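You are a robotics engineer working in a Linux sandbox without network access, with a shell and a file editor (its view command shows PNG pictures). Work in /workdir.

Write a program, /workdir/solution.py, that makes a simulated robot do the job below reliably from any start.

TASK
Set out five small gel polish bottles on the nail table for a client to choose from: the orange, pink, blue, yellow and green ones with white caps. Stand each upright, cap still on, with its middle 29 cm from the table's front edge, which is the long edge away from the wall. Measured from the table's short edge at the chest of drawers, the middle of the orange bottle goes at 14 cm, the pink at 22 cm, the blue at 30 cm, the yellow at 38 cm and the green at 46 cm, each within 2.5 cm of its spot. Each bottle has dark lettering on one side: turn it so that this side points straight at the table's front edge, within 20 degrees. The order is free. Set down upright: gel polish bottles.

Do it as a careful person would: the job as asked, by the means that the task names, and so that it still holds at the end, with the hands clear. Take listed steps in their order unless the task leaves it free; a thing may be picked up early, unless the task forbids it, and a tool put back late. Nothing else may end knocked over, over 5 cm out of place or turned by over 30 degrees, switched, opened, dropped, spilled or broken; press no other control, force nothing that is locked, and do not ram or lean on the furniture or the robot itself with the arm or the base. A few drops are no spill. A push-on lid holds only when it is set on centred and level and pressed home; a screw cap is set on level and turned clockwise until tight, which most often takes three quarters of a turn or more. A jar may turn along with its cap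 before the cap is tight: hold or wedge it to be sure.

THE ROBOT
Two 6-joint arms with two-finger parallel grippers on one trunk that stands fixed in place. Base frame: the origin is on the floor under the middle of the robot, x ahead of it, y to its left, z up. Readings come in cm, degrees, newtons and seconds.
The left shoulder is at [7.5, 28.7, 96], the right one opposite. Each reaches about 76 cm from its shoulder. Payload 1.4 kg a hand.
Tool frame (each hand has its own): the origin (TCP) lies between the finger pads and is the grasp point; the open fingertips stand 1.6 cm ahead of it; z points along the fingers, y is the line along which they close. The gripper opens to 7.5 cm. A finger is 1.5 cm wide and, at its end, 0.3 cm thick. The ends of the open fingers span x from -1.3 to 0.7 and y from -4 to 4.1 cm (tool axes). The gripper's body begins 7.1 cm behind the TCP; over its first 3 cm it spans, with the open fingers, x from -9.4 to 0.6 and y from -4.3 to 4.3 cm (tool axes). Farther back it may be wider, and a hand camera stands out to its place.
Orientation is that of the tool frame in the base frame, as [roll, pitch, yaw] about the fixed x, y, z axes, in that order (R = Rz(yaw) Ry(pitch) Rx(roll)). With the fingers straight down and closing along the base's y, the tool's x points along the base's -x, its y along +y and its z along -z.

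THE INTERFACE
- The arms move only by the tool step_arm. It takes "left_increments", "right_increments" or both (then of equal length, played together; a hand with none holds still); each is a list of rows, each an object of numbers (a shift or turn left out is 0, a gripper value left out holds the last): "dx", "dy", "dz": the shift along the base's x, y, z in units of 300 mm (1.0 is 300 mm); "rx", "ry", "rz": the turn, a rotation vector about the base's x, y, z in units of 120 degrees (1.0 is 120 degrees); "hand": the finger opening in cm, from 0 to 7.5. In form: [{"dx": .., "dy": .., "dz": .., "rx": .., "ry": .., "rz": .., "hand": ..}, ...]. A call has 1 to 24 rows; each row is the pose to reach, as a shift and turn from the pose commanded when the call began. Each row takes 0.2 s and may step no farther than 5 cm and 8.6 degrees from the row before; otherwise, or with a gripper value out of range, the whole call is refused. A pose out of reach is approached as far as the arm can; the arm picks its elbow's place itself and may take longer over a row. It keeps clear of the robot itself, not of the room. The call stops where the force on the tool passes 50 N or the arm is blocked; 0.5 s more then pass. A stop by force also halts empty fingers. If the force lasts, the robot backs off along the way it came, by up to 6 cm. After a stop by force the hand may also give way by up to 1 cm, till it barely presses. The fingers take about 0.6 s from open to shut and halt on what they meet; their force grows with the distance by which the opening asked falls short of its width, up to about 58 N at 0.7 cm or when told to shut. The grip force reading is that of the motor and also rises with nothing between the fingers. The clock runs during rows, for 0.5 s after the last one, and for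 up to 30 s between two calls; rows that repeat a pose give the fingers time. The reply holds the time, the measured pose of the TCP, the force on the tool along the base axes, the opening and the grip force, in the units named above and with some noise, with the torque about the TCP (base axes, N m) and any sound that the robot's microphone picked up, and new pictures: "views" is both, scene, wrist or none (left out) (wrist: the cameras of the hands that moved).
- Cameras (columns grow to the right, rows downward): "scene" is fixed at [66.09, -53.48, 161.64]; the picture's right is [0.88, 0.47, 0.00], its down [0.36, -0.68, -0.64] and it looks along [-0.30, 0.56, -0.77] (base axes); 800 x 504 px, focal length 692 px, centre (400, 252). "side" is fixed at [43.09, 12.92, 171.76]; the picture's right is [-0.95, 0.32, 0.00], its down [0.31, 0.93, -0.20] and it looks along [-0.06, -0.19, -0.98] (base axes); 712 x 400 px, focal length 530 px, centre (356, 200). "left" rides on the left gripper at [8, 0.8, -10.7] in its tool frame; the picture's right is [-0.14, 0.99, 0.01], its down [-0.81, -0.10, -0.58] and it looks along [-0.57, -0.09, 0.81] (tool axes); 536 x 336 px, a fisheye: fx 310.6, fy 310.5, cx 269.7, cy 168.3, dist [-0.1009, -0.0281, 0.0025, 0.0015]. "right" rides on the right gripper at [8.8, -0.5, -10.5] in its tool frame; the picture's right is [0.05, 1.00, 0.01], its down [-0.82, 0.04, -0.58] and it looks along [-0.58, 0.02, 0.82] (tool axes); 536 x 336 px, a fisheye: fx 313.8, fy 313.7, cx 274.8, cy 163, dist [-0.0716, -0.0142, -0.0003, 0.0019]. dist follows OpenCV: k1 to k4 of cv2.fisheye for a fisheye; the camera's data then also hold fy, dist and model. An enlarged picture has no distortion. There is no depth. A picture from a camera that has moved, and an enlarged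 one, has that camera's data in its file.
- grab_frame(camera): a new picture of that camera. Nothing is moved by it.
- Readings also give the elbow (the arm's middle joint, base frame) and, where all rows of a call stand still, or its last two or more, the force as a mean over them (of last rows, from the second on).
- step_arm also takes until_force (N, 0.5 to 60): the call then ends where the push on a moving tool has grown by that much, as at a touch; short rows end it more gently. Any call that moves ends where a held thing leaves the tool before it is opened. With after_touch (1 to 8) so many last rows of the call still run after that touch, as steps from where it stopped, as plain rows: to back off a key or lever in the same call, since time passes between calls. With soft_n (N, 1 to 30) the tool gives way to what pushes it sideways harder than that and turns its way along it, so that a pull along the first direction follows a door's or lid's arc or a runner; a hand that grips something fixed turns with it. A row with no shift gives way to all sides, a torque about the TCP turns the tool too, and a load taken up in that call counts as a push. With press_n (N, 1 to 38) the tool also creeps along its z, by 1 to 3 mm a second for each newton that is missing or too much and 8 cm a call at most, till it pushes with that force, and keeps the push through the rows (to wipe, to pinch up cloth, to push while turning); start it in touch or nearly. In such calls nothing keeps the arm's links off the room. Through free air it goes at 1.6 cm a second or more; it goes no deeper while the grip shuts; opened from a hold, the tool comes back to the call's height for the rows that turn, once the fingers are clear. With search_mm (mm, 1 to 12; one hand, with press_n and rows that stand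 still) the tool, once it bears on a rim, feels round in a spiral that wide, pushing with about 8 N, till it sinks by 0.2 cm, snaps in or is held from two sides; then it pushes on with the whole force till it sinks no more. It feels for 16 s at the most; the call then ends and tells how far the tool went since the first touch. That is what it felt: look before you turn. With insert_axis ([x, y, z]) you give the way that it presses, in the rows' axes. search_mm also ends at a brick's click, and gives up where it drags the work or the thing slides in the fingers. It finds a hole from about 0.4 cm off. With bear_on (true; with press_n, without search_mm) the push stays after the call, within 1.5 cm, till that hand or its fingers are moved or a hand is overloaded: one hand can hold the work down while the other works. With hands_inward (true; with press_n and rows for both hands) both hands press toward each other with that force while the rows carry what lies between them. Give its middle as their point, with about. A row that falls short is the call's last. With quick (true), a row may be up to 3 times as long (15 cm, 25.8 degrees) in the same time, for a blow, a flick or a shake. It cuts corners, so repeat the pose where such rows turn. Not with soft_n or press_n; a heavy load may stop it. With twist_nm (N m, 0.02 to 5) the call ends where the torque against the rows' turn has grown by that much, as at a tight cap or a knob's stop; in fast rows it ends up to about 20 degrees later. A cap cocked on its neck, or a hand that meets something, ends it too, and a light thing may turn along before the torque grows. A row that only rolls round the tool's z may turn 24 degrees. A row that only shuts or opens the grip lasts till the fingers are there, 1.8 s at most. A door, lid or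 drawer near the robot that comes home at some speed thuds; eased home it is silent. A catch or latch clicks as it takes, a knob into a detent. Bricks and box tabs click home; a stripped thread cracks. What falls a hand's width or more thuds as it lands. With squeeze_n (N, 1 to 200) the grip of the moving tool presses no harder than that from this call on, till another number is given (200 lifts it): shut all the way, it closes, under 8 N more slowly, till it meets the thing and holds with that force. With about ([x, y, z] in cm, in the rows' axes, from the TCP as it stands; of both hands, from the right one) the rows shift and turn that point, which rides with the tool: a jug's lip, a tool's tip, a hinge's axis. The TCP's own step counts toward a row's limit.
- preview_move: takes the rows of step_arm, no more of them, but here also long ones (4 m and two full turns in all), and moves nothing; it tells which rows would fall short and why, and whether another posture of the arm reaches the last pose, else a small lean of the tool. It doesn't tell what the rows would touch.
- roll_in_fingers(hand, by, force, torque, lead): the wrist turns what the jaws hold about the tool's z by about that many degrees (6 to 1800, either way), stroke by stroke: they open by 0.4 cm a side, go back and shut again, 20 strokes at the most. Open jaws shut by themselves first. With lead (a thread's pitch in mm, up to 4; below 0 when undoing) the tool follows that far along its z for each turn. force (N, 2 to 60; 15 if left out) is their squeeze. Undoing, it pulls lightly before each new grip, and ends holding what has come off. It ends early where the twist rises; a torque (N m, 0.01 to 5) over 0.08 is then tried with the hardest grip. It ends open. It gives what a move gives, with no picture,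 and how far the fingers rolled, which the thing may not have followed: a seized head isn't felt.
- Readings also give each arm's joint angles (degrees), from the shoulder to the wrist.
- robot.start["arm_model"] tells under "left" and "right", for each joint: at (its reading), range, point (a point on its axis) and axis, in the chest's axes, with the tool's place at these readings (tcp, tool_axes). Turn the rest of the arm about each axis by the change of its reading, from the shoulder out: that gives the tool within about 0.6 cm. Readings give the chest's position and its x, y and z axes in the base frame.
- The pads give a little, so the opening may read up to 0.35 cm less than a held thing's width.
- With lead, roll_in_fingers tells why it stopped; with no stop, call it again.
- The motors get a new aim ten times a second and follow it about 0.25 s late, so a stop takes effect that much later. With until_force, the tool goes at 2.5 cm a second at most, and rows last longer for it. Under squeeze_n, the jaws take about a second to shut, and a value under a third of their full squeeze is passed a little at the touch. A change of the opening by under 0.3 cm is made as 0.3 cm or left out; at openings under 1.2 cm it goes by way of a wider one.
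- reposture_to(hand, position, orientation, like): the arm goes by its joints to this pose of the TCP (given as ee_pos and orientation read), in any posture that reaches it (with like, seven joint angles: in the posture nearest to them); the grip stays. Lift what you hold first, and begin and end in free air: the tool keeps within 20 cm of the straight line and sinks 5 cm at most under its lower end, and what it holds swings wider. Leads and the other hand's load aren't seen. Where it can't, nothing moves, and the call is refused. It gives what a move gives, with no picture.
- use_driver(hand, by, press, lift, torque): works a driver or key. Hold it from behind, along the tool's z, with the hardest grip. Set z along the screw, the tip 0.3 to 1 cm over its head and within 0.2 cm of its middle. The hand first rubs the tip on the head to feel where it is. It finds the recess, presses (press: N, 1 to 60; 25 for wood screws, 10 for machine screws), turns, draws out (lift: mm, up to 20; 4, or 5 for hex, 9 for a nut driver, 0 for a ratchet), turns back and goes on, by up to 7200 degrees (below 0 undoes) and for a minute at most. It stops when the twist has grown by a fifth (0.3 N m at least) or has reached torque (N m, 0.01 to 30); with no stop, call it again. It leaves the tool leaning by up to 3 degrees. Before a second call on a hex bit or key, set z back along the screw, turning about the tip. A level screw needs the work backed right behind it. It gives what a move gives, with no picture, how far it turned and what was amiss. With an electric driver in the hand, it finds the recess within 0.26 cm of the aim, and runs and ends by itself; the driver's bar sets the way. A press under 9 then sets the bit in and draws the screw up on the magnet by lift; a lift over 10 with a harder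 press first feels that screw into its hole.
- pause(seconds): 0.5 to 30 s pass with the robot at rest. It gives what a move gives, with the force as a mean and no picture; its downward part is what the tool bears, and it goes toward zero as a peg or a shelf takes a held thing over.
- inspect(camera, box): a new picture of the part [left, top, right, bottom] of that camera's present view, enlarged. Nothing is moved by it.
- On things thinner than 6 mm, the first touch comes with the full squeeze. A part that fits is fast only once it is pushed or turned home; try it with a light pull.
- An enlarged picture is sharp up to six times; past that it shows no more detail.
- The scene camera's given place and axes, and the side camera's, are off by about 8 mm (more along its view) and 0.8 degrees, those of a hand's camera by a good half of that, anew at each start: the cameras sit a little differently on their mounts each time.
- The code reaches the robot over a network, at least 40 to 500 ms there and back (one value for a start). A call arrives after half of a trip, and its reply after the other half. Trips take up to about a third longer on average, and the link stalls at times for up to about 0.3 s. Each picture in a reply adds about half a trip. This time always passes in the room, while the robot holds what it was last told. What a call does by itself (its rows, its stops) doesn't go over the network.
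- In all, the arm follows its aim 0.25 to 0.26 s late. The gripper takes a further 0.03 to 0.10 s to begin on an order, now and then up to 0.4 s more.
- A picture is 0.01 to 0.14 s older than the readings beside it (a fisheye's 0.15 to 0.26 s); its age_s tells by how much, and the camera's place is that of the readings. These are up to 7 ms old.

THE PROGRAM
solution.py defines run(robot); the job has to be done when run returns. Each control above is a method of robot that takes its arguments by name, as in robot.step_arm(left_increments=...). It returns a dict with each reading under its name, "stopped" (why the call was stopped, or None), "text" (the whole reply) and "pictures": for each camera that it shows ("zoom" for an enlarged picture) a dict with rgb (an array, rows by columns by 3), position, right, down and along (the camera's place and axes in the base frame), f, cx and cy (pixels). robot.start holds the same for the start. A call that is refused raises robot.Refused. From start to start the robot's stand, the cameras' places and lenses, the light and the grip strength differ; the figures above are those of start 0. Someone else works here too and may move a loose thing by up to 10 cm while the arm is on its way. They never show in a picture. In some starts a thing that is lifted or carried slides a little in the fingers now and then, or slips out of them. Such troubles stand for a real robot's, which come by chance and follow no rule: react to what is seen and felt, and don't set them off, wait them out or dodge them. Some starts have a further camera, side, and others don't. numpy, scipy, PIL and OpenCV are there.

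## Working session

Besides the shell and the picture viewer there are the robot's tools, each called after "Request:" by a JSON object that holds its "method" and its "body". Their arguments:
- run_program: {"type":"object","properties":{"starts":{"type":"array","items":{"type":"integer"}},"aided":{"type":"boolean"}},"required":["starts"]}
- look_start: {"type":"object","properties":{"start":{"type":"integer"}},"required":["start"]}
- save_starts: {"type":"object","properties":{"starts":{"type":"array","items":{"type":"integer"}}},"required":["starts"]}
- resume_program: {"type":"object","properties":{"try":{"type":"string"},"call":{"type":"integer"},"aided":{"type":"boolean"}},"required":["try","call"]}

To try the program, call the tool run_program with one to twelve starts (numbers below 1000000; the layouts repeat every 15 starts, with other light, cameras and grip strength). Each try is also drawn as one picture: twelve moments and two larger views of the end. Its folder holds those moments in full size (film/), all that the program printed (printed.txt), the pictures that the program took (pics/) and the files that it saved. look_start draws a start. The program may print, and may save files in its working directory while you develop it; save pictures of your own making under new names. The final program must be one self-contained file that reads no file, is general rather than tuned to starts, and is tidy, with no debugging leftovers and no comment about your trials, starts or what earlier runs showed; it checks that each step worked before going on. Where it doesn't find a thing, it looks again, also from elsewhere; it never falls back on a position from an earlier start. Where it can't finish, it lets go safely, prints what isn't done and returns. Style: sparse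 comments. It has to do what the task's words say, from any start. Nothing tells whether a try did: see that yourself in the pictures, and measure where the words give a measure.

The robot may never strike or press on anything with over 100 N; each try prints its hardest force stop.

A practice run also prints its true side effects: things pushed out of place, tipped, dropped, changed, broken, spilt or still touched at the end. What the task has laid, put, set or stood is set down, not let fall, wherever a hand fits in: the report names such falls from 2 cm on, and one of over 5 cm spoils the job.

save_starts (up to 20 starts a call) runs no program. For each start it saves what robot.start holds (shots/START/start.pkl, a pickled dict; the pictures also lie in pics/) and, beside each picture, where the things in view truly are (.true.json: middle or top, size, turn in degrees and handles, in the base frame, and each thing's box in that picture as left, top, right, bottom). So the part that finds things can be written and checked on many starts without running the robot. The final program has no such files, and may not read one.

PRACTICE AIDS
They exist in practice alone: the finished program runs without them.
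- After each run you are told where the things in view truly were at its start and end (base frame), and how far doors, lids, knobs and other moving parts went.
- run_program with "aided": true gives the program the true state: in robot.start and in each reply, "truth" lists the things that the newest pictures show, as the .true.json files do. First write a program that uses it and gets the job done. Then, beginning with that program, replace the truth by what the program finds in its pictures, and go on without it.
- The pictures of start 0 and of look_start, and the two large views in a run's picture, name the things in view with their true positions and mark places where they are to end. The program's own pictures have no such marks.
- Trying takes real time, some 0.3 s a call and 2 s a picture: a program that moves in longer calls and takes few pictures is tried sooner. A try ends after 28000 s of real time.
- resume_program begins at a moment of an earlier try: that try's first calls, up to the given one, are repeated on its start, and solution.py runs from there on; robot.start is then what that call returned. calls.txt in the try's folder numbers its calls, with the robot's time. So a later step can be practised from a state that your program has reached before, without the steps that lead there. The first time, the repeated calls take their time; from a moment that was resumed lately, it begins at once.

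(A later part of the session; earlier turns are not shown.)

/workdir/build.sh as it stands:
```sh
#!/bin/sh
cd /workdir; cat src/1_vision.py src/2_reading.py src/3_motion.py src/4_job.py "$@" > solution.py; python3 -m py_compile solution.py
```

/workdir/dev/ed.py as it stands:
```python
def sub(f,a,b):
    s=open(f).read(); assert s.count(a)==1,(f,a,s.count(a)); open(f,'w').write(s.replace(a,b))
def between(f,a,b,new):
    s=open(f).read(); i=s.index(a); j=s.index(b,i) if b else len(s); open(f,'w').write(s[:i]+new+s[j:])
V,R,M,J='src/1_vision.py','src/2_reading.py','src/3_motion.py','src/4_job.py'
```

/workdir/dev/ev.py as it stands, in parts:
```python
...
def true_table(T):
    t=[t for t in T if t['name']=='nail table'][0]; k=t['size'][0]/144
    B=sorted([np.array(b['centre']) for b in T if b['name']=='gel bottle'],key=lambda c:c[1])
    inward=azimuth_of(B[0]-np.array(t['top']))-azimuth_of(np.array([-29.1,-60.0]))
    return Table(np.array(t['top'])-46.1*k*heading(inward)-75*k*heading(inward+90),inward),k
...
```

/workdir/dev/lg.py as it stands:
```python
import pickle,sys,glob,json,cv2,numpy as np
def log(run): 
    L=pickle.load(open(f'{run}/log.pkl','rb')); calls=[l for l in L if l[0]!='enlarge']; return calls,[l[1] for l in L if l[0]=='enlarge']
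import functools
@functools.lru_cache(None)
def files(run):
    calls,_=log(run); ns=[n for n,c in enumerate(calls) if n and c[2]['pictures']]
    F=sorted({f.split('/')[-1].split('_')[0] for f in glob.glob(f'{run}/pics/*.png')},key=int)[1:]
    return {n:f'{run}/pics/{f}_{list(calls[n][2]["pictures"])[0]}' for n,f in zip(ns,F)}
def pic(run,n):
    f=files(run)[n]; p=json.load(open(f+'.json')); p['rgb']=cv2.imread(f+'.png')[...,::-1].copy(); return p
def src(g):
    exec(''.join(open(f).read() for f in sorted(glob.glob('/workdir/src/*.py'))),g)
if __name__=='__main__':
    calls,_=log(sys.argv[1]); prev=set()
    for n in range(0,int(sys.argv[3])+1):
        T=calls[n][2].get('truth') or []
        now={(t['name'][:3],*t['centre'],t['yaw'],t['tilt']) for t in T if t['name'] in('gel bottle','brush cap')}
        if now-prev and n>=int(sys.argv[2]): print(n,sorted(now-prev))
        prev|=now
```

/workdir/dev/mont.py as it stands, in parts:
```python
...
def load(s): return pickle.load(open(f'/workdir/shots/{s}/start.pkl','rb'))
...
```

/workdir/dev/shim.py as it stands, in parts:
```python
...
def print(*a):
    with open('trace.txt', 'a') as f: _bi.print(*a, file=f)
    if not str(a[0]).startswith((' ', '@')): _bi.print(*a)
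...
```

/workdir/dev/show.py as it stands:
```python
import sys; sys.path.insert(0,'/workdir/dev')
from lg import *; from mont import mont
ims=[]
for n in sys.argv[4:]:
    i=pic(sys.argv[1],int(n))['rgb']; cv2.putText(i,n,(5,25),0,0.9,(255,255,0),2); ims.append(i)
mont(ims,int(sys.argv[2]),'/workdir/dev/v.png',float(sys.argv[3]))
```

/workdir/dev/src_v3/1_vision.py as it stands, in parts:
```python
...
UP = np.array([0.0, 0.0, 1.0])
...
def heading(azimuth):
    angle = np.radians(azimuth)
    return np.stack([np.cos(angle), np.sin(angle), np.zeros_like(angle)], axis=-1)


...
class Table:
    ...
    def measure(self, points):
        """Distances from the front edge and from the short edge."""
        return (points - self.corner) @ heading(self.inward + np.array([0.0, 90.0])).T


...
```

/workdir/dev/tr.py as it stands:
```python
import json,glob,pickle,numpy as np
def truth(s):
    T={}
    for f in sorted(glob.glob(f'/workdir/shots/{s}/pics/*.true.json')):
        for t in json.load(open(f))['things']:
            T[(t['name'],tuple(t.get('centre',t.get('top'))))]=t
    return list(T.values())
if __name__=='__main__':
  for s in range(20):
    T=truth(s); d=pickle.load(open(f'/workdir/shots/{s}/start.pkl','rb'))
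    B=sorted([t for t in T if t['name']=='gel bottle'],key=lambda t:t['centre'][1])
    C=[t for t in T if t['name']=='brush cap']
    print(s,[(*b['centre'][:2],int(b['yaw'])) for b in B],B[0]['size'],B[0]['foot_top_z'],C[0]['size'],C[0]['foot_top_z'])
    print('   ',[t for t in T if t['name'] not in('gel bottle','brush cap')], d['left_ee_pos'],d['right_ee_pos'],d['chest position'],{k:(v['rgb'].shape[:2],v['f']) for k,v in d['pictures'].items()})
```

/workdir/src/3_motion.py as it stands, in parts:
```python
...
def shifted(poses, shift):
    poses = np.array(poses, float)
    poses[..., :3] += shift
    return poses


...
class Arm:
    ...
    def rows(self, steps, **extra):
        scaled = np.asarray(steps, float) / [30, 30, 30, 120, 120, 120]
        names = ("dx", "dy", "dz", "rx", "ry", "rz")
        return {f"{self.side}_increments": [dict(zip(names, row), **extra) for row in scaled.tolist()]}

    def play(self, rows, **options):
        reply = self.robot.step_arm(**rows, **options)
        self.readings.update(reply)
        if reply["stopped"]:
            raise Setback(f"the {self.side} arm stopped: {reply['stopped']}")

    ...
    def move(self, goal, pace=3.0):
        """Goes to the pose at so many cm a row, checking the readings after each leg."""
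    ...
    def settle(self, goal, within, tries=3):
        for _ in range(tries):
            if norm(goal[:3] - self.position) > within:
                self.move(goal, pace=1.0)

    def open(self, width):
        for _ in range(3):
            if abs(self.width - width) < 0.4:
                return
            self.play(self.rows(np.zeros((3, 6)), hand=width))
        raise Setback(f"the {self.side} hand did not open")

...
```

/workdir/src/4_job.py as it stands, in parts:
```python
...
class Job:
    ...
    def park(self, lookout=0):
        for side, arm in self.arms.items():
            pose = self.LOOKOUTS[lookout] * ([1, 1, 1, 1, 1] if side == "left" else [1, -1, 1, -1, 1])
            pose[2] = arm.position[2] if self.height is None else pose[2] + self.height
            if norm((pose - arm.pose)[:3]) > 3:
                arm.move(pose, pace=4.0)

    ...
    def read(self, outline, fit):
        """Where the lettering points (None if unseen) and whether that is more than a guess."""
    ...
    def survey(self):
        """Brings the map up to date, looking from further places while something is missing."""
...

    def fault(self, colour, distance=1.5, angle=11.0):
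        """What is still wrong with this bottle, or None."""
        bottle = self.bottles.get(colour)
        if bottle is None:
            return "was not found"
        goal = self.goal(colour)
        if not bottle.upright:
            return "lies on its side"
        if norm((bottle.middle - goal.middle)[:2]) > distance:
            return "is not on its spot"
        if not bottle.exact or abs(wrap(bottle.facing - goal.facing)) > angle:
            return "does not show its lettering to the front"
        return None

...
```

```bash
cd /workdir && cat > dev/goalchk.py <<'E'
import sys; sys.path.insert(0,'/workdir/dev')
from ev import *
from tr import truth
np.set_printoptions(precision=2,suppress=True)
for s in range(15):
    T=truth(s); tb,k=true_table(T); t=[t for t in T if t['name']=='nail table'][0]
    B=sorted([np.array(b['centre']) for b in T if b['name']=='gel bottle'],key=lambda c:c[1])
    print(s,'k %.3f'%k,t['size'],t['top'],t.get('yaw'),round(tb.inward,1),[tb.measure(b) for b in B][::2])
tb,k=true_table(truth(6))
print(tb.measure(np.array([[50.4,-16.3,0],[51.1,-8.2,0],[51.8,-.2,0],[52.4,7.9,0],[53.1,16,0]])))
import pickle
st=pickle.load(open('shots/6/start.pkl','rb')); print(st.keys()); print(st['text'][:1500])
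E
python3 dev/goalchk.py
```

```text
0 k 1.000 [144.0, 40.0] [71.8, 45.2, 76.2] -86.0 3.8 [array([16.99, 14.98]), array([16.95, 31.02]), array([17.  , 47.05])]
1 k 0.984 [141.7, 39.4] [71.5, 46.3, 74.2] -86.0 4.5 [array([16.73, 14.77]), array([16.77, 30.52]), array([16.81, 46.26])]
2 k 1.000 [144.0, 40.0] [69.9, 44.9, 76.7] -94.0 -3.7 [array([17., 15.]), array([17.07, 31.04]), array([17.04, 47.07])]
3 k 1.000 [144.0, 40.0] [69.8, 53.3, 76.3] -87.0 3.5 [array([17.02, 15.05]), array([17.09, 30.97]), array([17.05, 47.  ])]
4 k 1.000 [144.0, 40.0] [66.9, 56.6, 76.5] -84.0 6.6 [array([17.02, 15.04]), array([17.06, 31.04]), array([17.1 , 47.05])]
5 k 1.000 [144.0, 40.0] [67.7, 47.1, 76.7] -90.0 0.5 [array([17.02, 15.03]), array([17.04, 31.03]), array([17.07, 47.03])]
6 k 1.016 [146.3, 40.6] [72.9, 43.9, 77.7] -95.0 -4.9 [array([17.29, 15.28]), array([17.31, 31.54]), array([17.34, 47.8 ])]
7 k 1.000 [144.0, 40.0] [76.5, 40.4, 75.4] -95.0 -4.5 [array([17.02, 15.03]), array([17.06, 31.09]), array([17.01, 47.03])]
8 k 1.000 [144.0, 40.0] [70.8, 39.7, 76.2] -95.0 -4.9 [array([17.04, 15.08]), array([17.07, 31.04]), array([17.09, 47.1 ])]
9 k 1.000 [144.0, 40.0] [63.6, 50.7, 76.2] -84.0 5.7 [array([17.04, 15.08]), array([17.02, 31.06]), array([17.1 , 47.13])]
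10 k 1.000 [144.0, 40.0] [72.3, 41.1, 75.9] -90.0 0.5 [array([17.02, 15.03]), array([17.04, 31.03]), array([16.97, 47.03])]
11 k 1.000 [144.0, 40.0] [65.8, 51.9, 76.3] -86.0 4.3 [array([17.01, 15.02]), array([17.01, 31.06]), array([17.02, 47.11])]
12 k 1.000 [144.0, 40.0] [75.3, 43.4, 75.8] -95.0 -4.9 [array([17., 15.]), array([17.04, 30.97]), array([17.08, 47.03])]
13 k 0.983 [141.6, 39.3] [64.8, 52.6, 75.1] -86.0 4.4 [array([16.77, 14.85]), array([16.86, 30.59]), array([16.86, 46.24])]
14 k 1.000 [144.0, 40.0] [76.1, 43.6, 77.0] -95.0 -4.5 [array([17.02, 15.03]), array([17.06, 31.09]), array([17.1 , 47.04])]
[[29.52 14.31]
 [29.53 22.44]
 [29.55 30.47]
 [29.46 38.59]
 [29.47 46.72]]
dict_keys(['stopped', 'text', 't', 'left_ee_pos', 'left_orientation', 'left_wrist_force', 'left_wrist_torque', 'left_width', 'left_finger_force', 'left_joint angles', 'left_elbow', 'right_ee_pos', 'right_orientation', 'right_wrist_force', 'right_wrist_torque', 'right_width', 'right_finger_force', 'right_joint angles', 'right_elbow', 'chest position', 'chest axes', 'pictures', 'arm_model'])
t: 0.0
left_ee_pos: [29.15, 16.06, 100.44]
left_orientation: [-179.5, 0.0, 179.8]
left_wrist_force: [0.1, 0.4, 0.0]
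left_wrist_torque: [-0.01, -0.03, 0.04]
left_width: 7.5
left_finger_force: 0.1
left_joint angles: [26.6, 8.0, 0.0, 90.5, 81.3, 89.6, 26.4]
left_elbow: [11.09, 27.5, 122.11]
right_ee_pos: [30.15, -14.4, 100.4]
right_orientation: [-179.9, 0.2, -179.8]
right_wrist_force: [-0.3, -0.2, -0.2]
right_wrist_torque: [0.0, 0.02, 0.01]
right_width: 7.5
right_finger_force: 0.1
right_joint angles: [28.8, 11.8, 0.0, 86.0, 82.1, 90.2, 28.6]
right_elbow: [12.5, -26.4, 121.8]
chest position: [0.01, 0.0, 95.99]
chest axes: [[1.0, -0.0003, 0.0], [0.0003, 1.0, 0.0], [0.0, 0.0, 1.0]]
```

View /workdir/dev/v.png

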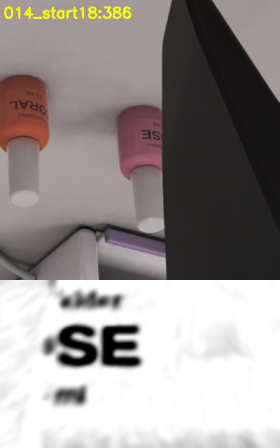

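```bash
cd /workdir && cp -r src dev/src_v4 && python3 - <<'E'
exec(open('dev/ed.py').read())
sub(J,"distance=1.5, angle=11.0","distance=1.2, angle=9.0")
E
cat > dev/exp_lie.py <<'E'

def _refresh(robot, cams):
    start = dict(robot.pause(seconds=0.5)); start['pictures'] = {c: robot.grab_frame(camera=c)['pictures'][c] for c in cams}
    robot.start = start
def _before(robot):
    j = Job(robot); j.survey()
    k = int(abs(robot.start['left_ee_pos'][1]) * 100) % 3
    colour, az = [('blue', 0.0), ('pink', 180.0), ('yellow', 50.0)][k]
    print('setup', colour, az)
    arm = j.arms['left']; b = j.bottles[colour]
    p = np.r_[b.middle + 5.3 * UP - 3.0 * heading(az), -30, 15]
    arm.move(shifted(p, 8 * UP)); arm.play(arm.rows(np.zeros((4, 6)), hand=0.0)); arm.move(p, pace=1.5); arm.settle(p, 0.3)
    arm.move(shifted(p, 5.5 * heading(az)), pace=0.5); arm.move(shifted(arm.pose, 10 * UP)); arm.open(7.5); j.park()
    robot.pause(seconds=3)
    _refresh(robot, ('scene', 'left', 'right'))
    print('SETUP DONE', robot.n)
E
./build.sh dev/shim.py dev/exp_lie.py
```

```text
(no output)
```

Request:
{"method": "run_program", "body": {"starts": [20], "aided": true}}

```text
start 20: the program ran to its end; ended at 237 s after 210 calls; force stops 0; side effects: none; picture: runs/016_start20/film.png
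truly, at the start (base frame, cm): gel bottle middle [39.1, -13.1, 79.0], turned -30.0 degrees; nail table top [67.7, 47.1, 76.7], turned -90.0 degrees; gel bottle middle [37.0, -5.1, 79.0], turned -160.0 degrees; gel bottle middle [39.0, 2.9, 79.0], turned -145.0 degrees; gel bottle middle [36.9, 10.9, 79.0], turned -140.0 degrees; gel bottle middle [38.9, 18.9, 79.0], turned -40.0 degrees; brush cap middle [36.9, 10.9, 80.5], turned -140.0 degrees; brush cap middle [38.9, 18.9, 80.5], turned -40.0 degrees; brush cap middle [39.0, 2.9, 80.5], turned -145.0 degrees; brush cap middle [39.8, 29.9, 80.5], turned 90.0 degrees; gel bottle middle [39.8, 29.9, 79.0], turned 90.0 degrees; brush cap middle [37.0, -5.1, 80.5], turned -160.0 degrees; brush cap middle [39.1, -13.1, 80.5], turned -30.0 degrees; worn emery board middle [58.3, 23.8, 76.9], turned -2.0 degrees; thirty second key middle [64.9, 10.6, 85.4], slid to -0.0 (shut 0.0, open 0.2); wax picker pencil middle [58.8, 26.7, 77.1], turned 1.0 degrees
truly, at the end (base frame, cm): gel bottle middle [51.1, -13.7, 79.0], turned -87.0 degrees; nail table top [67.7, 47.1, 76.7], turned -90.0 degrees; gel bottle middle [51.2, -5.7, 79.0], turned -88.0 degrees; gel bottle middle [50.7, 2.0, 79.0], turned -92.0 degrees; gel bottle middle [51.0, 10.3, 79.0], turned -92.0 degrees; gel bottle middle [51.4, 18.3, 79.0], turned -93.0 degrees; brush cap middle [39.8, 29.9, 80.5], turned 90.0 degrees; gel bottle middle [39.8, 29.9, 79.0], turned 90.0 degrees; brush cap middle [51.4, 18.3, 80.5], turned -93.0 degrees; brush cap middle [51.1, -13.7, 80.5], turned -87.0 degrees; brush cap middle [51.0, 10.3, 80.5], turned -92.0 degrees; brush cap middle [51.2, -5.7, 80.5], turned -88.0 degrees; brush cap middle [50.7, 2.0, 80.5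], turned -92.0 degrees; worn emery board middle [58.3, 23.8, 76.9], turned -2.0 degrees; wax picker pencil middle [58.8, 26.7, 77.1], turned 1.0 degrees; rhinestone wheel cover middle [58.9, 40.1, 77.8], turned to 178.6 degrees (shut 0.0, open 360.0)
truly, parts that move: thirty second key slides from 0 (shut) to 2 (open) mm: -0 at the start, -0 to -0 on the way, -0 at the end; rhinestone wheel cover turns from 0 (shut) to 360 (open) degrees: 178.6 at the start, 178.6 to 178.6 on the way, 178.6 at the end; ninety second key slides from 0 (shut) to 2 (open) mm: -0 at the start, -0 to -0 on the way, -0 at the end; sixty second key slides from 0 (shut) to 2 (open) mm: -0 at the start, -0 to -0 on the way, -0 at the end; curing lamp drawer slides from 0 (shut) to 100 (open) mm: 0 at the start, 0 to 0 on the way, 0 at the end; tweezer arm turns from 0 (shut) to 3 (open) degrees: -0 at the start, -0 to -0 on the way, -0 at the end
setup blue 0.0
SETUP DONE 28
All five bottles stand on their spots with the lettering to the front.
```

```bash
cd /workdir && python3 dev/ev.py runs/016_start20; grep -E 'survey|choose|SETUP' runs/016_start20/trace.txt | cut -c1-230; python3 dev/lg.py runs/016_start20 10 32 | head -30; sed -n '/setup/,/SETUP DONE/p' runs/016_start20/trace.txt | cut -c1-170
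```

```text
016_start20 t 236.6 moves 5 k 1.000 ['size 1.022'] 0.0,0.3/3 0.2,0.3/2 -0.3,0.0/-2 0.1,0.3/-2 0.6,0.3/-3
      setup blue 0.0
      SETUP DONE 28
@15 survey: [ 22.42 -28.41  76.89] 0.6 size 1.022 orange[17.05 14.96] 60 pink[15.04 22.98] -69 blue[17.03 30.99] -55 yellow[15.04 39.  ] -50 green[17.04 47.01] 50? purple[18.06 58.04] None? (1.0s)
SETUP DONE 28
@39 survey: [ 22.24 -28.5   76.82] 0.7 size 1.022 orange[17.06 15.03] 60 pink[15.05 23.09] -70 blue[17.01 31.16] -54 yellow[15.05 39.14] -50 green[17.05 47.15] 50? purple[18.09 58.17] None? (0.7s)
@40 choose: green left [38.45 18.5  82.95 50.   25.  ] [50.25 17.83 82.95  0.2  25.  ] [0. 0. 0.] 0.4 (0.4s)
@74 survey: [ 22.22 -28.47  76.85] 0.7 size 1.022 orange[17.05 15.02] 60 pink[15.04 23.06] -70 blue[17.   31.12] -54 yellow[15.05 39.1 ] -50 green[29.58 46.39] 0 purple[18.09 58.13] None? (0.7s)
@75 choose: yellow left [ 36.51  11.15  82.98 -50.    25.  ] [50.31  9.88 82.98 -0.33 25.  ] [0. 0. 0.] 0.4 (0.4s)
@107 survey: [ 22.23 -28.48  76.84] 0.7 size 1.022 orange[17.06 15.02] 60 pink[15.05 23.07] -70 blue[17.02 31.13] -54 yellow[29.14 38.41] 0 green[29.63 46.41] 0 purple[18.1  58.14] None? (0.8s)
@108 choose: orange right [ 38.88 -13.65  82.98  60.    25.  ] [ 50.61 -14.13  82.98  -0.14  25.  ] [0. 0. 0.] 0.5 (0.3s)
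@143 survey: [ 22.24 -28.52  76.84] 0.7 size 1.022 orange[29.04 14.29] 0 pink[15.06 23.07] -70 blue[17.02 31.16] -54 yellow[29.14 38.42] 0 green[29.64 46.43] 0 purple[18.11 58.17] None? (0.8s)
@144 choose: blue left [ 38.65   3.24  82.98 -60.    25.  ] [50.42  1.88 82.98 -6.07 25.  ] [0. 0. 0.] 0.6 (0.3s)
@173 survey: [ 22.24 -28.53  76.8 ] 0.7 size 1.022 orange[29.06 14.31] 0 pink[15.07 23.09] -70 blue[28.77 30.17] 0 yellow[29.18 38.46] 0 green[29.66 46.46] 0 purple[18.12 58.2 ] None? (1.0s)
@174 choose: pink right [ 36.67  -5.    82.94 -35.    25.  ] [50.61 -6.45 82.94 34.54 25.  ] [0. 0. 0.] 0.9 (0.1s)
@210 survey: [ 22.25 -28.53  76.82] 0.7 size 1.022 orange[29.06 14.33] 0 pink[29.29 22.33] -1 blue[28.76 30.22] 0 yellow[29.18 38.47] 0 green[29.65 46.47] 0 purple[18.1  58.21] None? (1.0s)
20 [('bru', 38.9, 3.0, 80.5, -144.0, 0), ('gel', 38.9, 3.0, 79.0, -144.0, 0)]
setup blue 0.0
   #16 11.4 l d [  9.06 -24.11 -10.96] [35.85, 3.34, 92.07] [-179.3, 14.9, 150.2] F [-3.3, 3.9, -1.7] 7.5 0.2 
   #17 13.3 l d [0. 0. 0.] [35.97, 3.23, 92.12] [-179.4, 15.1, 150.2] F [-3.4, 2.9, -1.8] 0.0 36.7 
   #18 15.3 l d [ 0.13 -0.47 -8.13] [36.37, 2.56, 84.43] [-179.8, 15.5, 149.9] F [1.6, -1.0, 1.6] 0.0 37.5 
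   #19 16.6 l d [-0.27  0.2  -0.44] [36.12, 2.66, 83.9] [179.9, 15.2, 150.1] F [3.2, -2.8, 0.9] 0.0 36.9 
   #20 19.6 l d [5.48 0.1  0.09] [41.17, 2.59, 83.66] [179.6, 14.7, 150.3] F [-5.0, 2.8, 0.9] 0.0 36.9 
   #21 21.3 l d [ 0.  0. 10.] [41.17, 2.8, 92.49] [179.6, 13.1, 149.9] F [0.2, -0.3, -2.8] 0.0 37.6 
   #22 22.9 l d [0. 0. 0.] [41.19, 2.77, 92.55] [179.6, 13.1, 149.9] F [0.3, -0.5, -3.0] 7.5 0.0 
   #23 25.4 l d [-14.19  24.23  10.34] [27.34, 26.79, 103.81] [-179.9, 19.0, 155.3] F [2.6, -1.0, 0.5] 7.5 0.0 
SETUP DONE 28
```

```bash
cd /workdir && sed -i 's/b.middle + 5.3 \* UP - 3.0/b.middle + 3.6 * UP - 3.2/; s/p, 5.5 \* heading/p, 6.0 * heading/' dev/exp_lie.py && ./build.sh dev/shim.py dev/exp_lie.py && python3 - <<'E'
import pickle
for s in range(20,32):
    st=pickle.load(open(f'/workdir/shots/{s}/start.pkl','rb')); print(s,int(abs(st['left_ee_pos'][1])*100)%3,end='; ')
E
```

```text
20 0; 21 1; 22 2; 23 2; 24 1; 25 1; 26 2; 27 2; 28 1; 29 0; 30 1; 31 0; 
```

Request:
{"method": "run_program", "body": {"starts": [20,21,22], "aided": true}}

```text
start 20: the program ran to its end; ended at 236 s after 207 calls; force stops 0; side effects: none; picture: runs/017_start20/film.png
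truly, at the start (base frame, cm): gel bottle middle [39.1, -13.1, 79.0], turned -30.0 degrees; nail table top [67.7, 47.1, 76.7], turned -90.0 degrees; gel bottle middle [37.0, -5.1, 79.0], turned -160.0 degrees; gel bottle middle [39.0, 2.9, 79.0], turned -145.0 degrees; gel bottle middle [36.9, 10.9, 79.0], turned -140.0 degrees; gel bottle middle [38.9, 18.9, 79.0], turned -40.0 degrees; brush cap middle [36.9, 10.9, 80.5], turned -140.0 degrees; brush cap middle [38.9, 18.9, 80.5], turned -40.0 degrees; brush cap middle [39.0, 2.9, 80.5], turned -145.0 degrees; brush cap middle [39.8, 29.9, 80.5], turned 90.0 degrees; gel bottle middle [39.8, 29.9, 79.0], turned 90.0 degrees; brush cap middle [37.0, -5.1, 80.5], turned -160.0 degrees; brush cap middle [39.1, -13.1, 80.5], turned -30.0 degrees; worn emery board middle [58.3, 23.8, 76.9], turned -2.0 degrees; thirty second key middle [64.9, 10.6, 85.4], slid to -0.0 (shut 0.0, open 0.2); wax picker pencil middle [58.8, 26.7, 77.1], turned 1.0 degrees
truly, at the end (base frame, cm): gel bottle middle [50.9, -13.6, 79.0], turned -88.0 degrees; nail table top [67.7, 47.1, 76.7], turned -90.0 degrees; gel bottle middle [51.6, -5.7, 79.0], turned -88.0 degrees; gel bottle middle [51.0, 2.2, 79.0], turned -91.0 degrees; gel bottle middle [50.8, 10.1, 79.0], turned -92.0 degrees; gel bottle middle [51.3, 18.3, 79.0], turned -93.0 degrees; brush cap middle [39.8, 29.9, 80.5], turned 90.0 degrees; gel bottle middle [39.8, 29.9, 79.0], turned 90.0 degrees; brush cap middle [51.3, 18.3, 80.5], turned -93.0 degrees; brush cap middle [50.9, -13.6, 80.5], turned -88.0 degrees; brush cap middle [50.8, 10.1, 80.5], turned -92.0 degrees; brush cap middle [51.6, -5.7, 80.5], turned -88.0 degrees; brush cap middle [51.0, 2.2, 80.5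], turned -91.0 degrees; worn emery board middle [58.3, 23.8, 76.9], turned -2.0 degrees; wax picker pencil middle [58.8, 26.7, 77.1], turned 1.0 degrees; rhinestone wheel cover middle [58.9, 40.1, 77.8], turned to 178.6 degrees (shut 0.0, open 360.0)
truly, parts that move: thirty second key slides from 0 (shut) to 2 (open) mm: -0 at the start, -0 to -0 on the way, -0 at the end; rhinestone wheel cover turns from 0 (shut) to 360 (open) degrees: 178.6 at the start, 178.6 to 178.6 on the way, 178.6 at the end; ninety second key slides from 0 (shut) to 2 (open) mm: -0 at the start, -0 to -0 on the way, -0 at the end; sixty second key slides from 0 (shut) to 2 (open) mm: -0 at the start, -0 to -0 on the way, -0 at the end; curing lamp drawer slides from 0 (shut) to 100 (open) mm: 0 at the start, 0 to 0 on the way, 0 at the end; tweezer arm turns from 0 (shut) to 3 (open) degrees: -0 at the start, -0 to -0 on the way, -0 at the end
setup blue 0.0
SETUP DONE 28
All five bottles stand on their spots with the lettering to the front.

start 21: the program ran to its end; ended at 278 s after 213 calls; force stops 0; side effects: none; picture: runs/017_start21/film.png
truly, at the start (base frame, cm): gel bottle middle [38.3, -14.3, 80.0], turned -35.0 degrees; nail table top [72.9, 43.9, 77.7], turned -95.0 degrees; gel bottle middle [37.0, -6.0, 80.0], turned -165.0 degrees; gel bottle middle [39.7, 1.9, 80.0], turned -150.0 degrees; gel bottle middle [38.4, 10.2, 80.0], turned -145.0 degrees; gel bottle middle [41.1, 18.1, 80.0], turned -45.0 degrees; brush cap middle [38.4, 10.2, 81.6], turned -145.0 degrees; brush cap middle [38.3, -14.3, 81.6], turned -35.0 degrees; brush cap middle [37.0, -6.0, 81.6], turned -165.0 degrees; brush cap middle [41.1, 18.1, 81.6], turned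 -45.0 degrees; brush cap middle [39.7, 1.9, 81.6], turned -150.0 degrees; brush cap middle [43.0, 29.1, 81.6], turned 85.0 degrees; gel bottle middle [43.0, 29.1, 80.0], turned 85.0 degrees; thirty second key middle [66.7, 7.2, 86.6], slid to -0.0 (shut 0.0, open 0.2); worn emery board middle [61.2, 21.3, 77.9], turned -7.0 degrees; sixty second key middle [66.3, 3.2, 86.6], slid to -0.0 (shut 0.0, open 0.2)
truly, at the end (base frame, cm): gel bottle middle [50.1, -16.6, 80.0], turned -91.0 degrees; nail table top [72.9, 43.9, 77.7], turned -95.0 degrees; gel bottle middle [51.7, -8.1, 80.0], turned -92.0 degrees; gel bottle middle [52.1, -0.9, 80.0], turned -95.0 degrees; gel bottle middle [52.5, 7.1, 80.0], turned -95.0 degrees; gel bottle middle [53.0, 15.3, 80.0], turned -96.0 degrees; brush cap middle [43.0, 29.1, 81.6], turned 85.0 degrees; gel bottle middle [43.0, 29.1, 80.0], turned 85.0 degrees; brush cap middle [50.1, -16.6, 81.6], turned -91.0 degrees; brush cap middle [53.0, 15.3, 81.6], turned -96.0 degrees; brush cap middle [51.7, -8.1, 81.6], turned -92.0 degrees; brush cap middle [52.5, 7.1, 81.6], turned -95.0 degrees; brush cap middle [52.1, -0.9, 81.6], turned -95.0 degrees; worn emery board middle [61.2, 21.3, 77.9], turned -7.0 degrees; wax picker pencil middle [62.0, 24.2, 78.1], turned -4.0 degrees
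truly, parts that move: thirty second key slides from 0 (shut) to 2 (open) mm: -0 at the start, -0 to -0 on the way, -0 at the end; sixty second key slides from 0 (shut) to 2 (open) mm: -0 at the start, -0 to -0 on the way, -0 at the end; ninety second key slides from 0 (shut) to 2 (open) mm: -0 at the start, -0 to -0 on the way, -0 at the end; curing lamp drawer slides from 0 (shut) to 102 (open) mm: 0 at the start, 0 to 0 on the way, 0 at the end
setup pink 180.0
SETUP DONE 30
All five bottles stand on their spots with the lettering to the front.

start 22: the program ran to its end; ended at 275 s after 215 calls; force stops 0; side effects: none; picture: runs/017_start22/film.png
truly, at the start (base frame, cm): gel bottle middle [42.8, -17.1, 77.6], turned -35.0 degrees; nail table top [76.4, 40.4, 75.4], turned -95.0 degrees; gel bottle middle [41.4, -8.9, 77.6], turned -165.0 degrees; gel bottle middle [44.1, -1.1, 77.6], turned -150.0 degrees; gel bottle middle [42.7, 7.0, 77.6], turned -145.0 degrees; gel bottle middle [45.3, 14.8, 77.6], turned -45.0 degrees; brush cap middle [41.4, -8.9, 79.2], turned -165.0 degrees; brush cap middle [42.8, -17.1, 79.2], turned -35.0 degrees; brush cap middle [42.7, 7.0, 79.2], turned -145.0 degrees; brush cap middle [45.3, 14.8, 79.2], turned -45.0 degrees; brush cap middle [44.1, -1.1, 79.2], turned -150.0 degrees; brush cap middle [47.2, 25.7, 79.2], turned 85.0 degrees; gel bottle middle [47.2, 25.7, 77.6], turned 85.0 degrees; wax picker pencil middle [63.1, 21.4, 75.8], turned -3.0 degrees; worn emery board middle [65.1, 18.1, 75.6], turned -7.0 degrees; ninety second key middle [69.9, -3.7, 84.1], slid to -0.0 (shut 0.0, open 0.2)
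truly, at the end (base frame, cm): gel bottle middle [54.8, -18.7, 77.6], turned -93.0 degrees; nail table top [76.4, 40.4, 75.4], turned -95.0 degrees; gel bottle middle [55.8, -10.7, 77.6], turned -93.0 degrees; gel bottle middle [56.3, -2.7, 77.6], turned -93.0 degrees; gel bottle middle [57.0, 4.9, 77.6], turned -95.0 degrees; gel bottle middle [57.1, 12.7, 77.6], turned -97.0 degrees; brush cap middle [47.2, 25.7, 79.2], turned 85.0 degrees; gel bottle middle [47.2, 25.7, 77.6], turned 85.0 degrees; brush cap middle [54.8, -18.7, 79.2], turned -93.0 degrees; brush cap middle [55.8, -10.7, 79.2], turned -93.0 degrees; brush cap middle [57.1, 12.7, 79.2], turned -97.0 degrees; brush cap middle [57.0, 4.9, 79.2], turned -95.0 degrees; brush cap middle [56.3, -2.7, 79.2], turned -93.0 degrees
truly, parts that move: ninety second key slides from 0 (shut) to 2 (open) mm: -0 at the start, -0 to -0 on the way, -0 at the end; thirty second key slides from 0 (shut) to 2 (open) mm: -0 at the start, -0 to -0 on the way, -0 at the end; sixty second key slides from 0 (shut) to 2 (open) mm: -0 at the start, -0 to -0 on the way, -0 at the end; curing lamp drawer slides from 0 (shut) to 100 (open) mm: 0 at the start, 0 to 0 on the way, 0 at the end; tweezer arm turns from 0 (shut) to 3 (open) degrees: -0 at the start, -0 to -0 on the way, -0 at the end
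setup yellow 50.0
SETUP DONE 27
Looking again: the yellow bottle is not where it was expected.
All five bottles stand on their spots with the lettering to the front.
```

```bash
cd /workdir && python3 dev/ev.py runs/017_*; for s in 20 21 22; do grep -E 'survey|choose|SETUP|Looking' runs/017_start$s/trace.txt | head -5| cut -c1-230; python3 dev/lg.py runs/017_start$s 10 32 | head -8; done; grep -B14 -A6 Looking runs/017_start22/trace.txt | cut -c1-220
```

```text
017_start20 t 235.7 moves 5 k 1.000 ['size 1.022'] -0.2,0.4/2 0.6,0.3/2 0.0,0.2/-1 -0.1,0.1/-2 0.5,0.3/-3
      setup blue 0.0
      SETUP DONE 28
017_start21 t 276.7 moves 5 k 1.016 ['size 1.029'] 0.2,-0.0/4 1.1,0.6/3 0.9,-0.2/0 0.6,-0.2/0 0.4,0.0/-1
      setup pink 180.0
      SETUP DONE 30
017_start22 t 274.0 moves 6 k 1.000 ['size 1.015'] 0.1,0.4/2 0.5,0.4/2 0.3,0.4/2 0.4,0.1/0 -0.1,-0.1/-2
      setup yellow 50.0
      SETUP DONE 27
      Looking again: the yellow bottle is not where it was expected.
@15 survey: [ 22.4  -28.42  76.89] 0.6 size 1.021 orange[17.05 14.95] 60 pink[15.04 22.97] -69 blue[17.03 30.98] -55 yellow[15.04 38.99] -50 green[17.03 47.01] 50? purple[18.06 58.03] None? (1.2s)
SETUP DONE 28
@39 survey: [ 22.22 -28.52  76.78] 0.6 size 1.022 orange[17.07 15.05] 59 pink[15.05 23.1 ] -69 blue[17.59 31.32] -47 yellow[15.06 39.13] -50 green[17.06 47.15] 50? purple[18.09 58.18] None? (0.8s)
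@40 choose: yellow left [ 36.54  11.12  82.92 -50.    25.  ] [50.34  9.8  82.92  0.05 25.  ] [0. 0. 0.] 0.4 (0.4s)
@73 survey: [ 22.22 -28.49  76.83] 0.7 size 1.022 orange[17.06 15.04] 59 pink[15.05 23.08] -69 blue[17.58 31.3 ] -47 yellow[28.99 38.15] -1 green[17.07 47.1 ] 50? purple[18.09 58.14] None? (0.8s)
20 [('bru', 39.5, 3.1, 80.5, -137.0, 0), ('gel', 39.5, 3.1, 79.0, -137.0, 0)]
@15 survey: [ 19.91 -27.91  77.7 ] -4.9 size 1.029 orange[17.21 15.17] 60 pink[15.19 23.21] -70 blue[17.18 31.3 ] -55 yellow[15.17 39.39] -50 green[17.14 47.45] 51? purple[18.21 58.56] None? (1.1s)
SETUP DONE 30
@41 survey: [ 19.98 -28.01  77.81] -4.8 size 1.029 orange[17.21 15.2 ] 60 pink[12.9  21.76] -66 blue[17.18 31.35] -55 yellow[15.18 39.46] -49 green[17.14 47.51] 50? purple[18.23 58.61] None? (0.8s)
@42 choose: green left [40.76 17.55 83.98 50.   25.  ] [52.29 15.39 83.98 -0.3  25.  ] [0. 0. 0.] 0.4 (0.4s)
@75 survey: [ 19.85 -27.98  77.76] -4.9 size 1.029 orange[17.19 15.22] 60 pink[12.89 21.76] -66 blue[17.18 31.34] -55 yellow[15.16 39.45] -49 green[29.23 45.75] -1 purple[18.21 58.62] None? (0.9s)
22 [('bru', 34.6, -7.3, 81.6, -162.0, 0), ('gel', 34.6, -7.3, 80.0, -162.0, 0)]
@14 survey: [ 24.48 -30.95  75.16] -4.1 size 1.015 orange[16.92 15.03] 59 pink[14.96 22.95] -70 blue[16.92 30.88] -55 yellow[14.96 38.91] -50 green[16.94 46.86] 50 purple[17.95 57.81] None? (1.1s)
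SETUP DONE 27
@38 survey: [ 24.68 -30.91  75.15] -4.0 size 1.016 orange[16.97 15.01] 60 pink[14.99 22.97] -70 blue[16.97 30.89] -55 yellow[17.29 42.23] -45 green[17.   46.95] 51 purple[18.01 57.92] None? (0.8s)
@39 choose: orange right [ 42.43 -17.5   81.26  60.    25.  ] [ 54.13 -18.96  81.26   0.17  25.  ] [0. 0. 0.] 0.5 (0.7s)
@72 survey: [ 24.69 -30.93  75.16] -4.0 size 1.016 orange[29.09 14.3 ] 0 pink[14.98 22.99] -70 blue[16.99 30.96] -55 yellow[17.3  42.25] -45 green[17.02 46.99] 51 purple[18.02 57.94] None? (0.9s)
19 [('bru', 45.3, 10.1, 79.2, -139.0, 1), ('gel', 45.3, 10.1, 77.7, -139.0, 1)]
20 [('bru', 45.3, 10.1, 79.2, -139.0, 0), ('gel', 45.3, 10.1, 77.6, -139.0, 0)]
@131 enlarge: right blue [56.32 -2.63 77.35] off [ 0.02 -0.01  0.18] misfit 0.018 1.00 (0.0s)
@131 read_lettering: 176 35 rel -64 (0.0s)
   #132 168.8 r d [-0.84 -1.25  5.5 ] [53.92, -5.55, 90.16] [179.6, 33.9, -124.2] F [-1.3, 1.0, -2.1] 4.62 0.0 
   #133 171.8 r d [-26.92 -21.45  10.98] [27.42, -26.85, 102.15] [-179.5, 19.2, -154.4] F [1.9, 1.0, 1.8] 4.62 0.0 
@136 survey: [ 24.72 -30.93  75.16] -4.0 size 1.016 orange[29.02 14.34] 0 pink[29.49 22.41] -1 blue[29.29 30.37] 0 yellow[17.3  42.26] -45 green[17.01 46.98] 51 purple[18.02 57.94] None? (0.9s)
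   #137 preview every row is in reach
@137 choose: yellow left [ 44.81  10.44  81.24 -75.    30.  ] [ 55.92   5.18  81.24 -30.35  30.  ] [0. 0. 0.] 2.4 (0.4s)
   #138 177.2 l d [ 17.04 -15.01 -11.67] [44.11, 12.24, 90.13] [179.8, 29.6, 105.0] F [-4.2, 1.4, 0.2] 7.5 0.1 
@139 camera_shift: left 7.5 [-0.16  0.02 -0.1 ] (0.0s)
   #140 179.1 l d [0. 0. 0.] [44.14, 12.2, 90.13] [179.9, 29.7, 105.0] F [-4.0, 1.7, 0.0] 6.01 0.2 
@141 camera_shift: left 6.01 [-0.18  0.03 -0.04] (0.0s)
   #142 181.1 l d [0. 0. 0.] [44.15, 12.2, 90.16] [-180.0, 29.8, 105.0] F [-1.9, 1.0, 0.5] 4.6 0.1 
   #143 182.7 l d [ 0.27 -0.31 -4.2 ] [44.67, 11.87, 86.31] [179.6, 30.0, 104.7] F [-1.1, 0.7, 1.5] 4.6 0.0 
@145 enlarge: left yellow [45.19  6.11 74.09] off [ 0.27 -3.91 -2.87] misfit 0.179 1.00 (0.0s)
Looking again: the yellow bottle is not where it was expected.
   #146 185.0 l d [-0.39  1.45  3.65] [43.75, 13.1, 88.64] [-178.3, 29.2, 105.9] F [0.3, -1.2, -1.9] 4.6 0.0 
   #147 187.8 l d [-16.75  13.9   12.52] [27.18, 26.9, 101.66] [179.8, 18.3, 153.6] F [-0.4, -1.4, -2.4] 4.6 0.0 
@151 enlarge: left yellow [45.05 10.01 77.  ] off [ 0.15 -0.01  0.05] misfit 0.021 1.00 (0.0s)
@151 read_lettering: 131 56 rel -10 (0.0s)
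@151 survey: [ 24.7  -30.93  75.15] -4.0 size 1.015 orange[29.06 14.32] 0 pink[29.5  22.42] -1 blue[29.29 30.38] 0 yellow[17.3  42.26] -45 green[17.01 46.97] 51 purple[18.02 57.93] None? (0.9s)
   #152 preview every row is in reach
```

```bash
cd /workdir && cat dev/lg.py && grep -A12 '^@151 survey' runs/017_start22/trace.txt | cut -c1-200; python3 dev/show.py runs/017_start22 2 1 145 156
```

```text
import pickle,sys,glob,json,cv2,numpy as np
def log(run): 
    L=pickle.load(open(f'{run}/log.pkl','rb')); calls=[l for l in L if l[0]!='enlarge']; return calls,[l[1] for l in L if l[0]=='enlarge']
import functools
@functools.lru_cache(None)
def files(run):
    calls,_=log(run); ns=[n for n,c in enumerate(calls) if n and c[2]['pictures']]
    F=sorted({f.split('/')[-1].split('_')[0] for f in glob.glob(f'{run}/pics/*.png')},key=int)[1:]
    return {n:f'{run}/pics/{f}_{list(calls[n][2]["pictures"])[0]}' for n,f in zip(ns,F)}
def pic(run,n):
    f=files(run)[n]; p=json.load(open(f+'.json')); p['rgb']=cv2.imread(f+'.png')[...,::-1].copy(); return p
def src(g):
    exec(''.join(open(f).read() for f in sorted(glob.glob('/workdir/src/*.py'))),g)
if __name__=='__main__':
    calls,_=log(sys.argv[1]); prev=set()
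    for n in range(0,int(sys.argv[3])+1):
        T=calls[n][2].get('truth') or []
        now={(t['name'][:3],*t['centre'],t['yaw'],t['tilt']) for t in T if t['name'] in('gel bottle','brush cap')}
        if now-prev and n>=int(sys.argv[2]): print(n,sorted(now-prev))
        prev|=now
@151 survey: [ 24.7  -30.93  75.15] -4.0 size 1.015 orange[29.06 14.32] 0 pink[29.5  22.42] -1 blue[29.29 30.38] 0 yellow[17.3  42.26] -45 green[17.01 46.97] 51 purple[18.02 57.93] None? (0.9s)
   #152 preview every row is in reach
@152 choose: green left [44.68 14.37 81.26 55.   25.  ] [56.38 12.9  81.26  4.1  25.  ] [0. 0. 0.] 2.8 (0.4s)
   #153 194.6 l d [ 16.64 -13.76 -11.71] [43.83, 13.3, 90.29] [179.8, 25.2, -124.6] F [-6.8, 6.0, -1.2] 4.6 0.0 
   #154 196.2 l d [-0.01 -0.16 -4.34] [44.05, 13.08, 86.33] [-179.7, 25.2, -124.5] F [0.1, 0.0, 0.4] 4.6 0.0 
@156 enlarge: left green [45.51 14.09 77.16] off [ 0.57 -0.65  0.21] misfit 0.041 1.00 (0.0s)
@156 read_lettering: -132 44 rel -4 (0.0s)
   #157 199.2 l d [ 1.2   0.63 -4.87] [45.27, 13.49, 81.52] [-179.8, 25.3, -124.9] F [-0.1, -0.4, 2.1] 4.6 0.1 
@158 enlarge: left green [45.42 14.4  77.18] off [-0.09  0.31  0.02] misfit 0.033 1.00 (0.0s)
   #159 201.0 l d [-0.11  0.53 -0.03] [45.02, 14.15, 80.99] [179.4, 25.1, -125.2] F [-2.0, 0.6, 1.4] 4.6 0.1 
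   #160 202.4 l d [ 0.14 -0.13  0.5 ] [44.89, 14.2, 81.03] [179.1, 24.7, -125.2] F [-1.2, 0.7, -1.3] 4.6 0.1 
   #161 203.8 l d [ 0.27 -0.18  0.46] [45.01, 14.08, 81.16] [179.4, 24.7, -125.5] F [-0.6, -0.6, -1.1] 4.6 0.1 
@162 enlarge: left green [45.45 14.35 77.28] off [ 0.03 -0.04  0.1 ] misfit 0.035 1.00 (0.0s)
```

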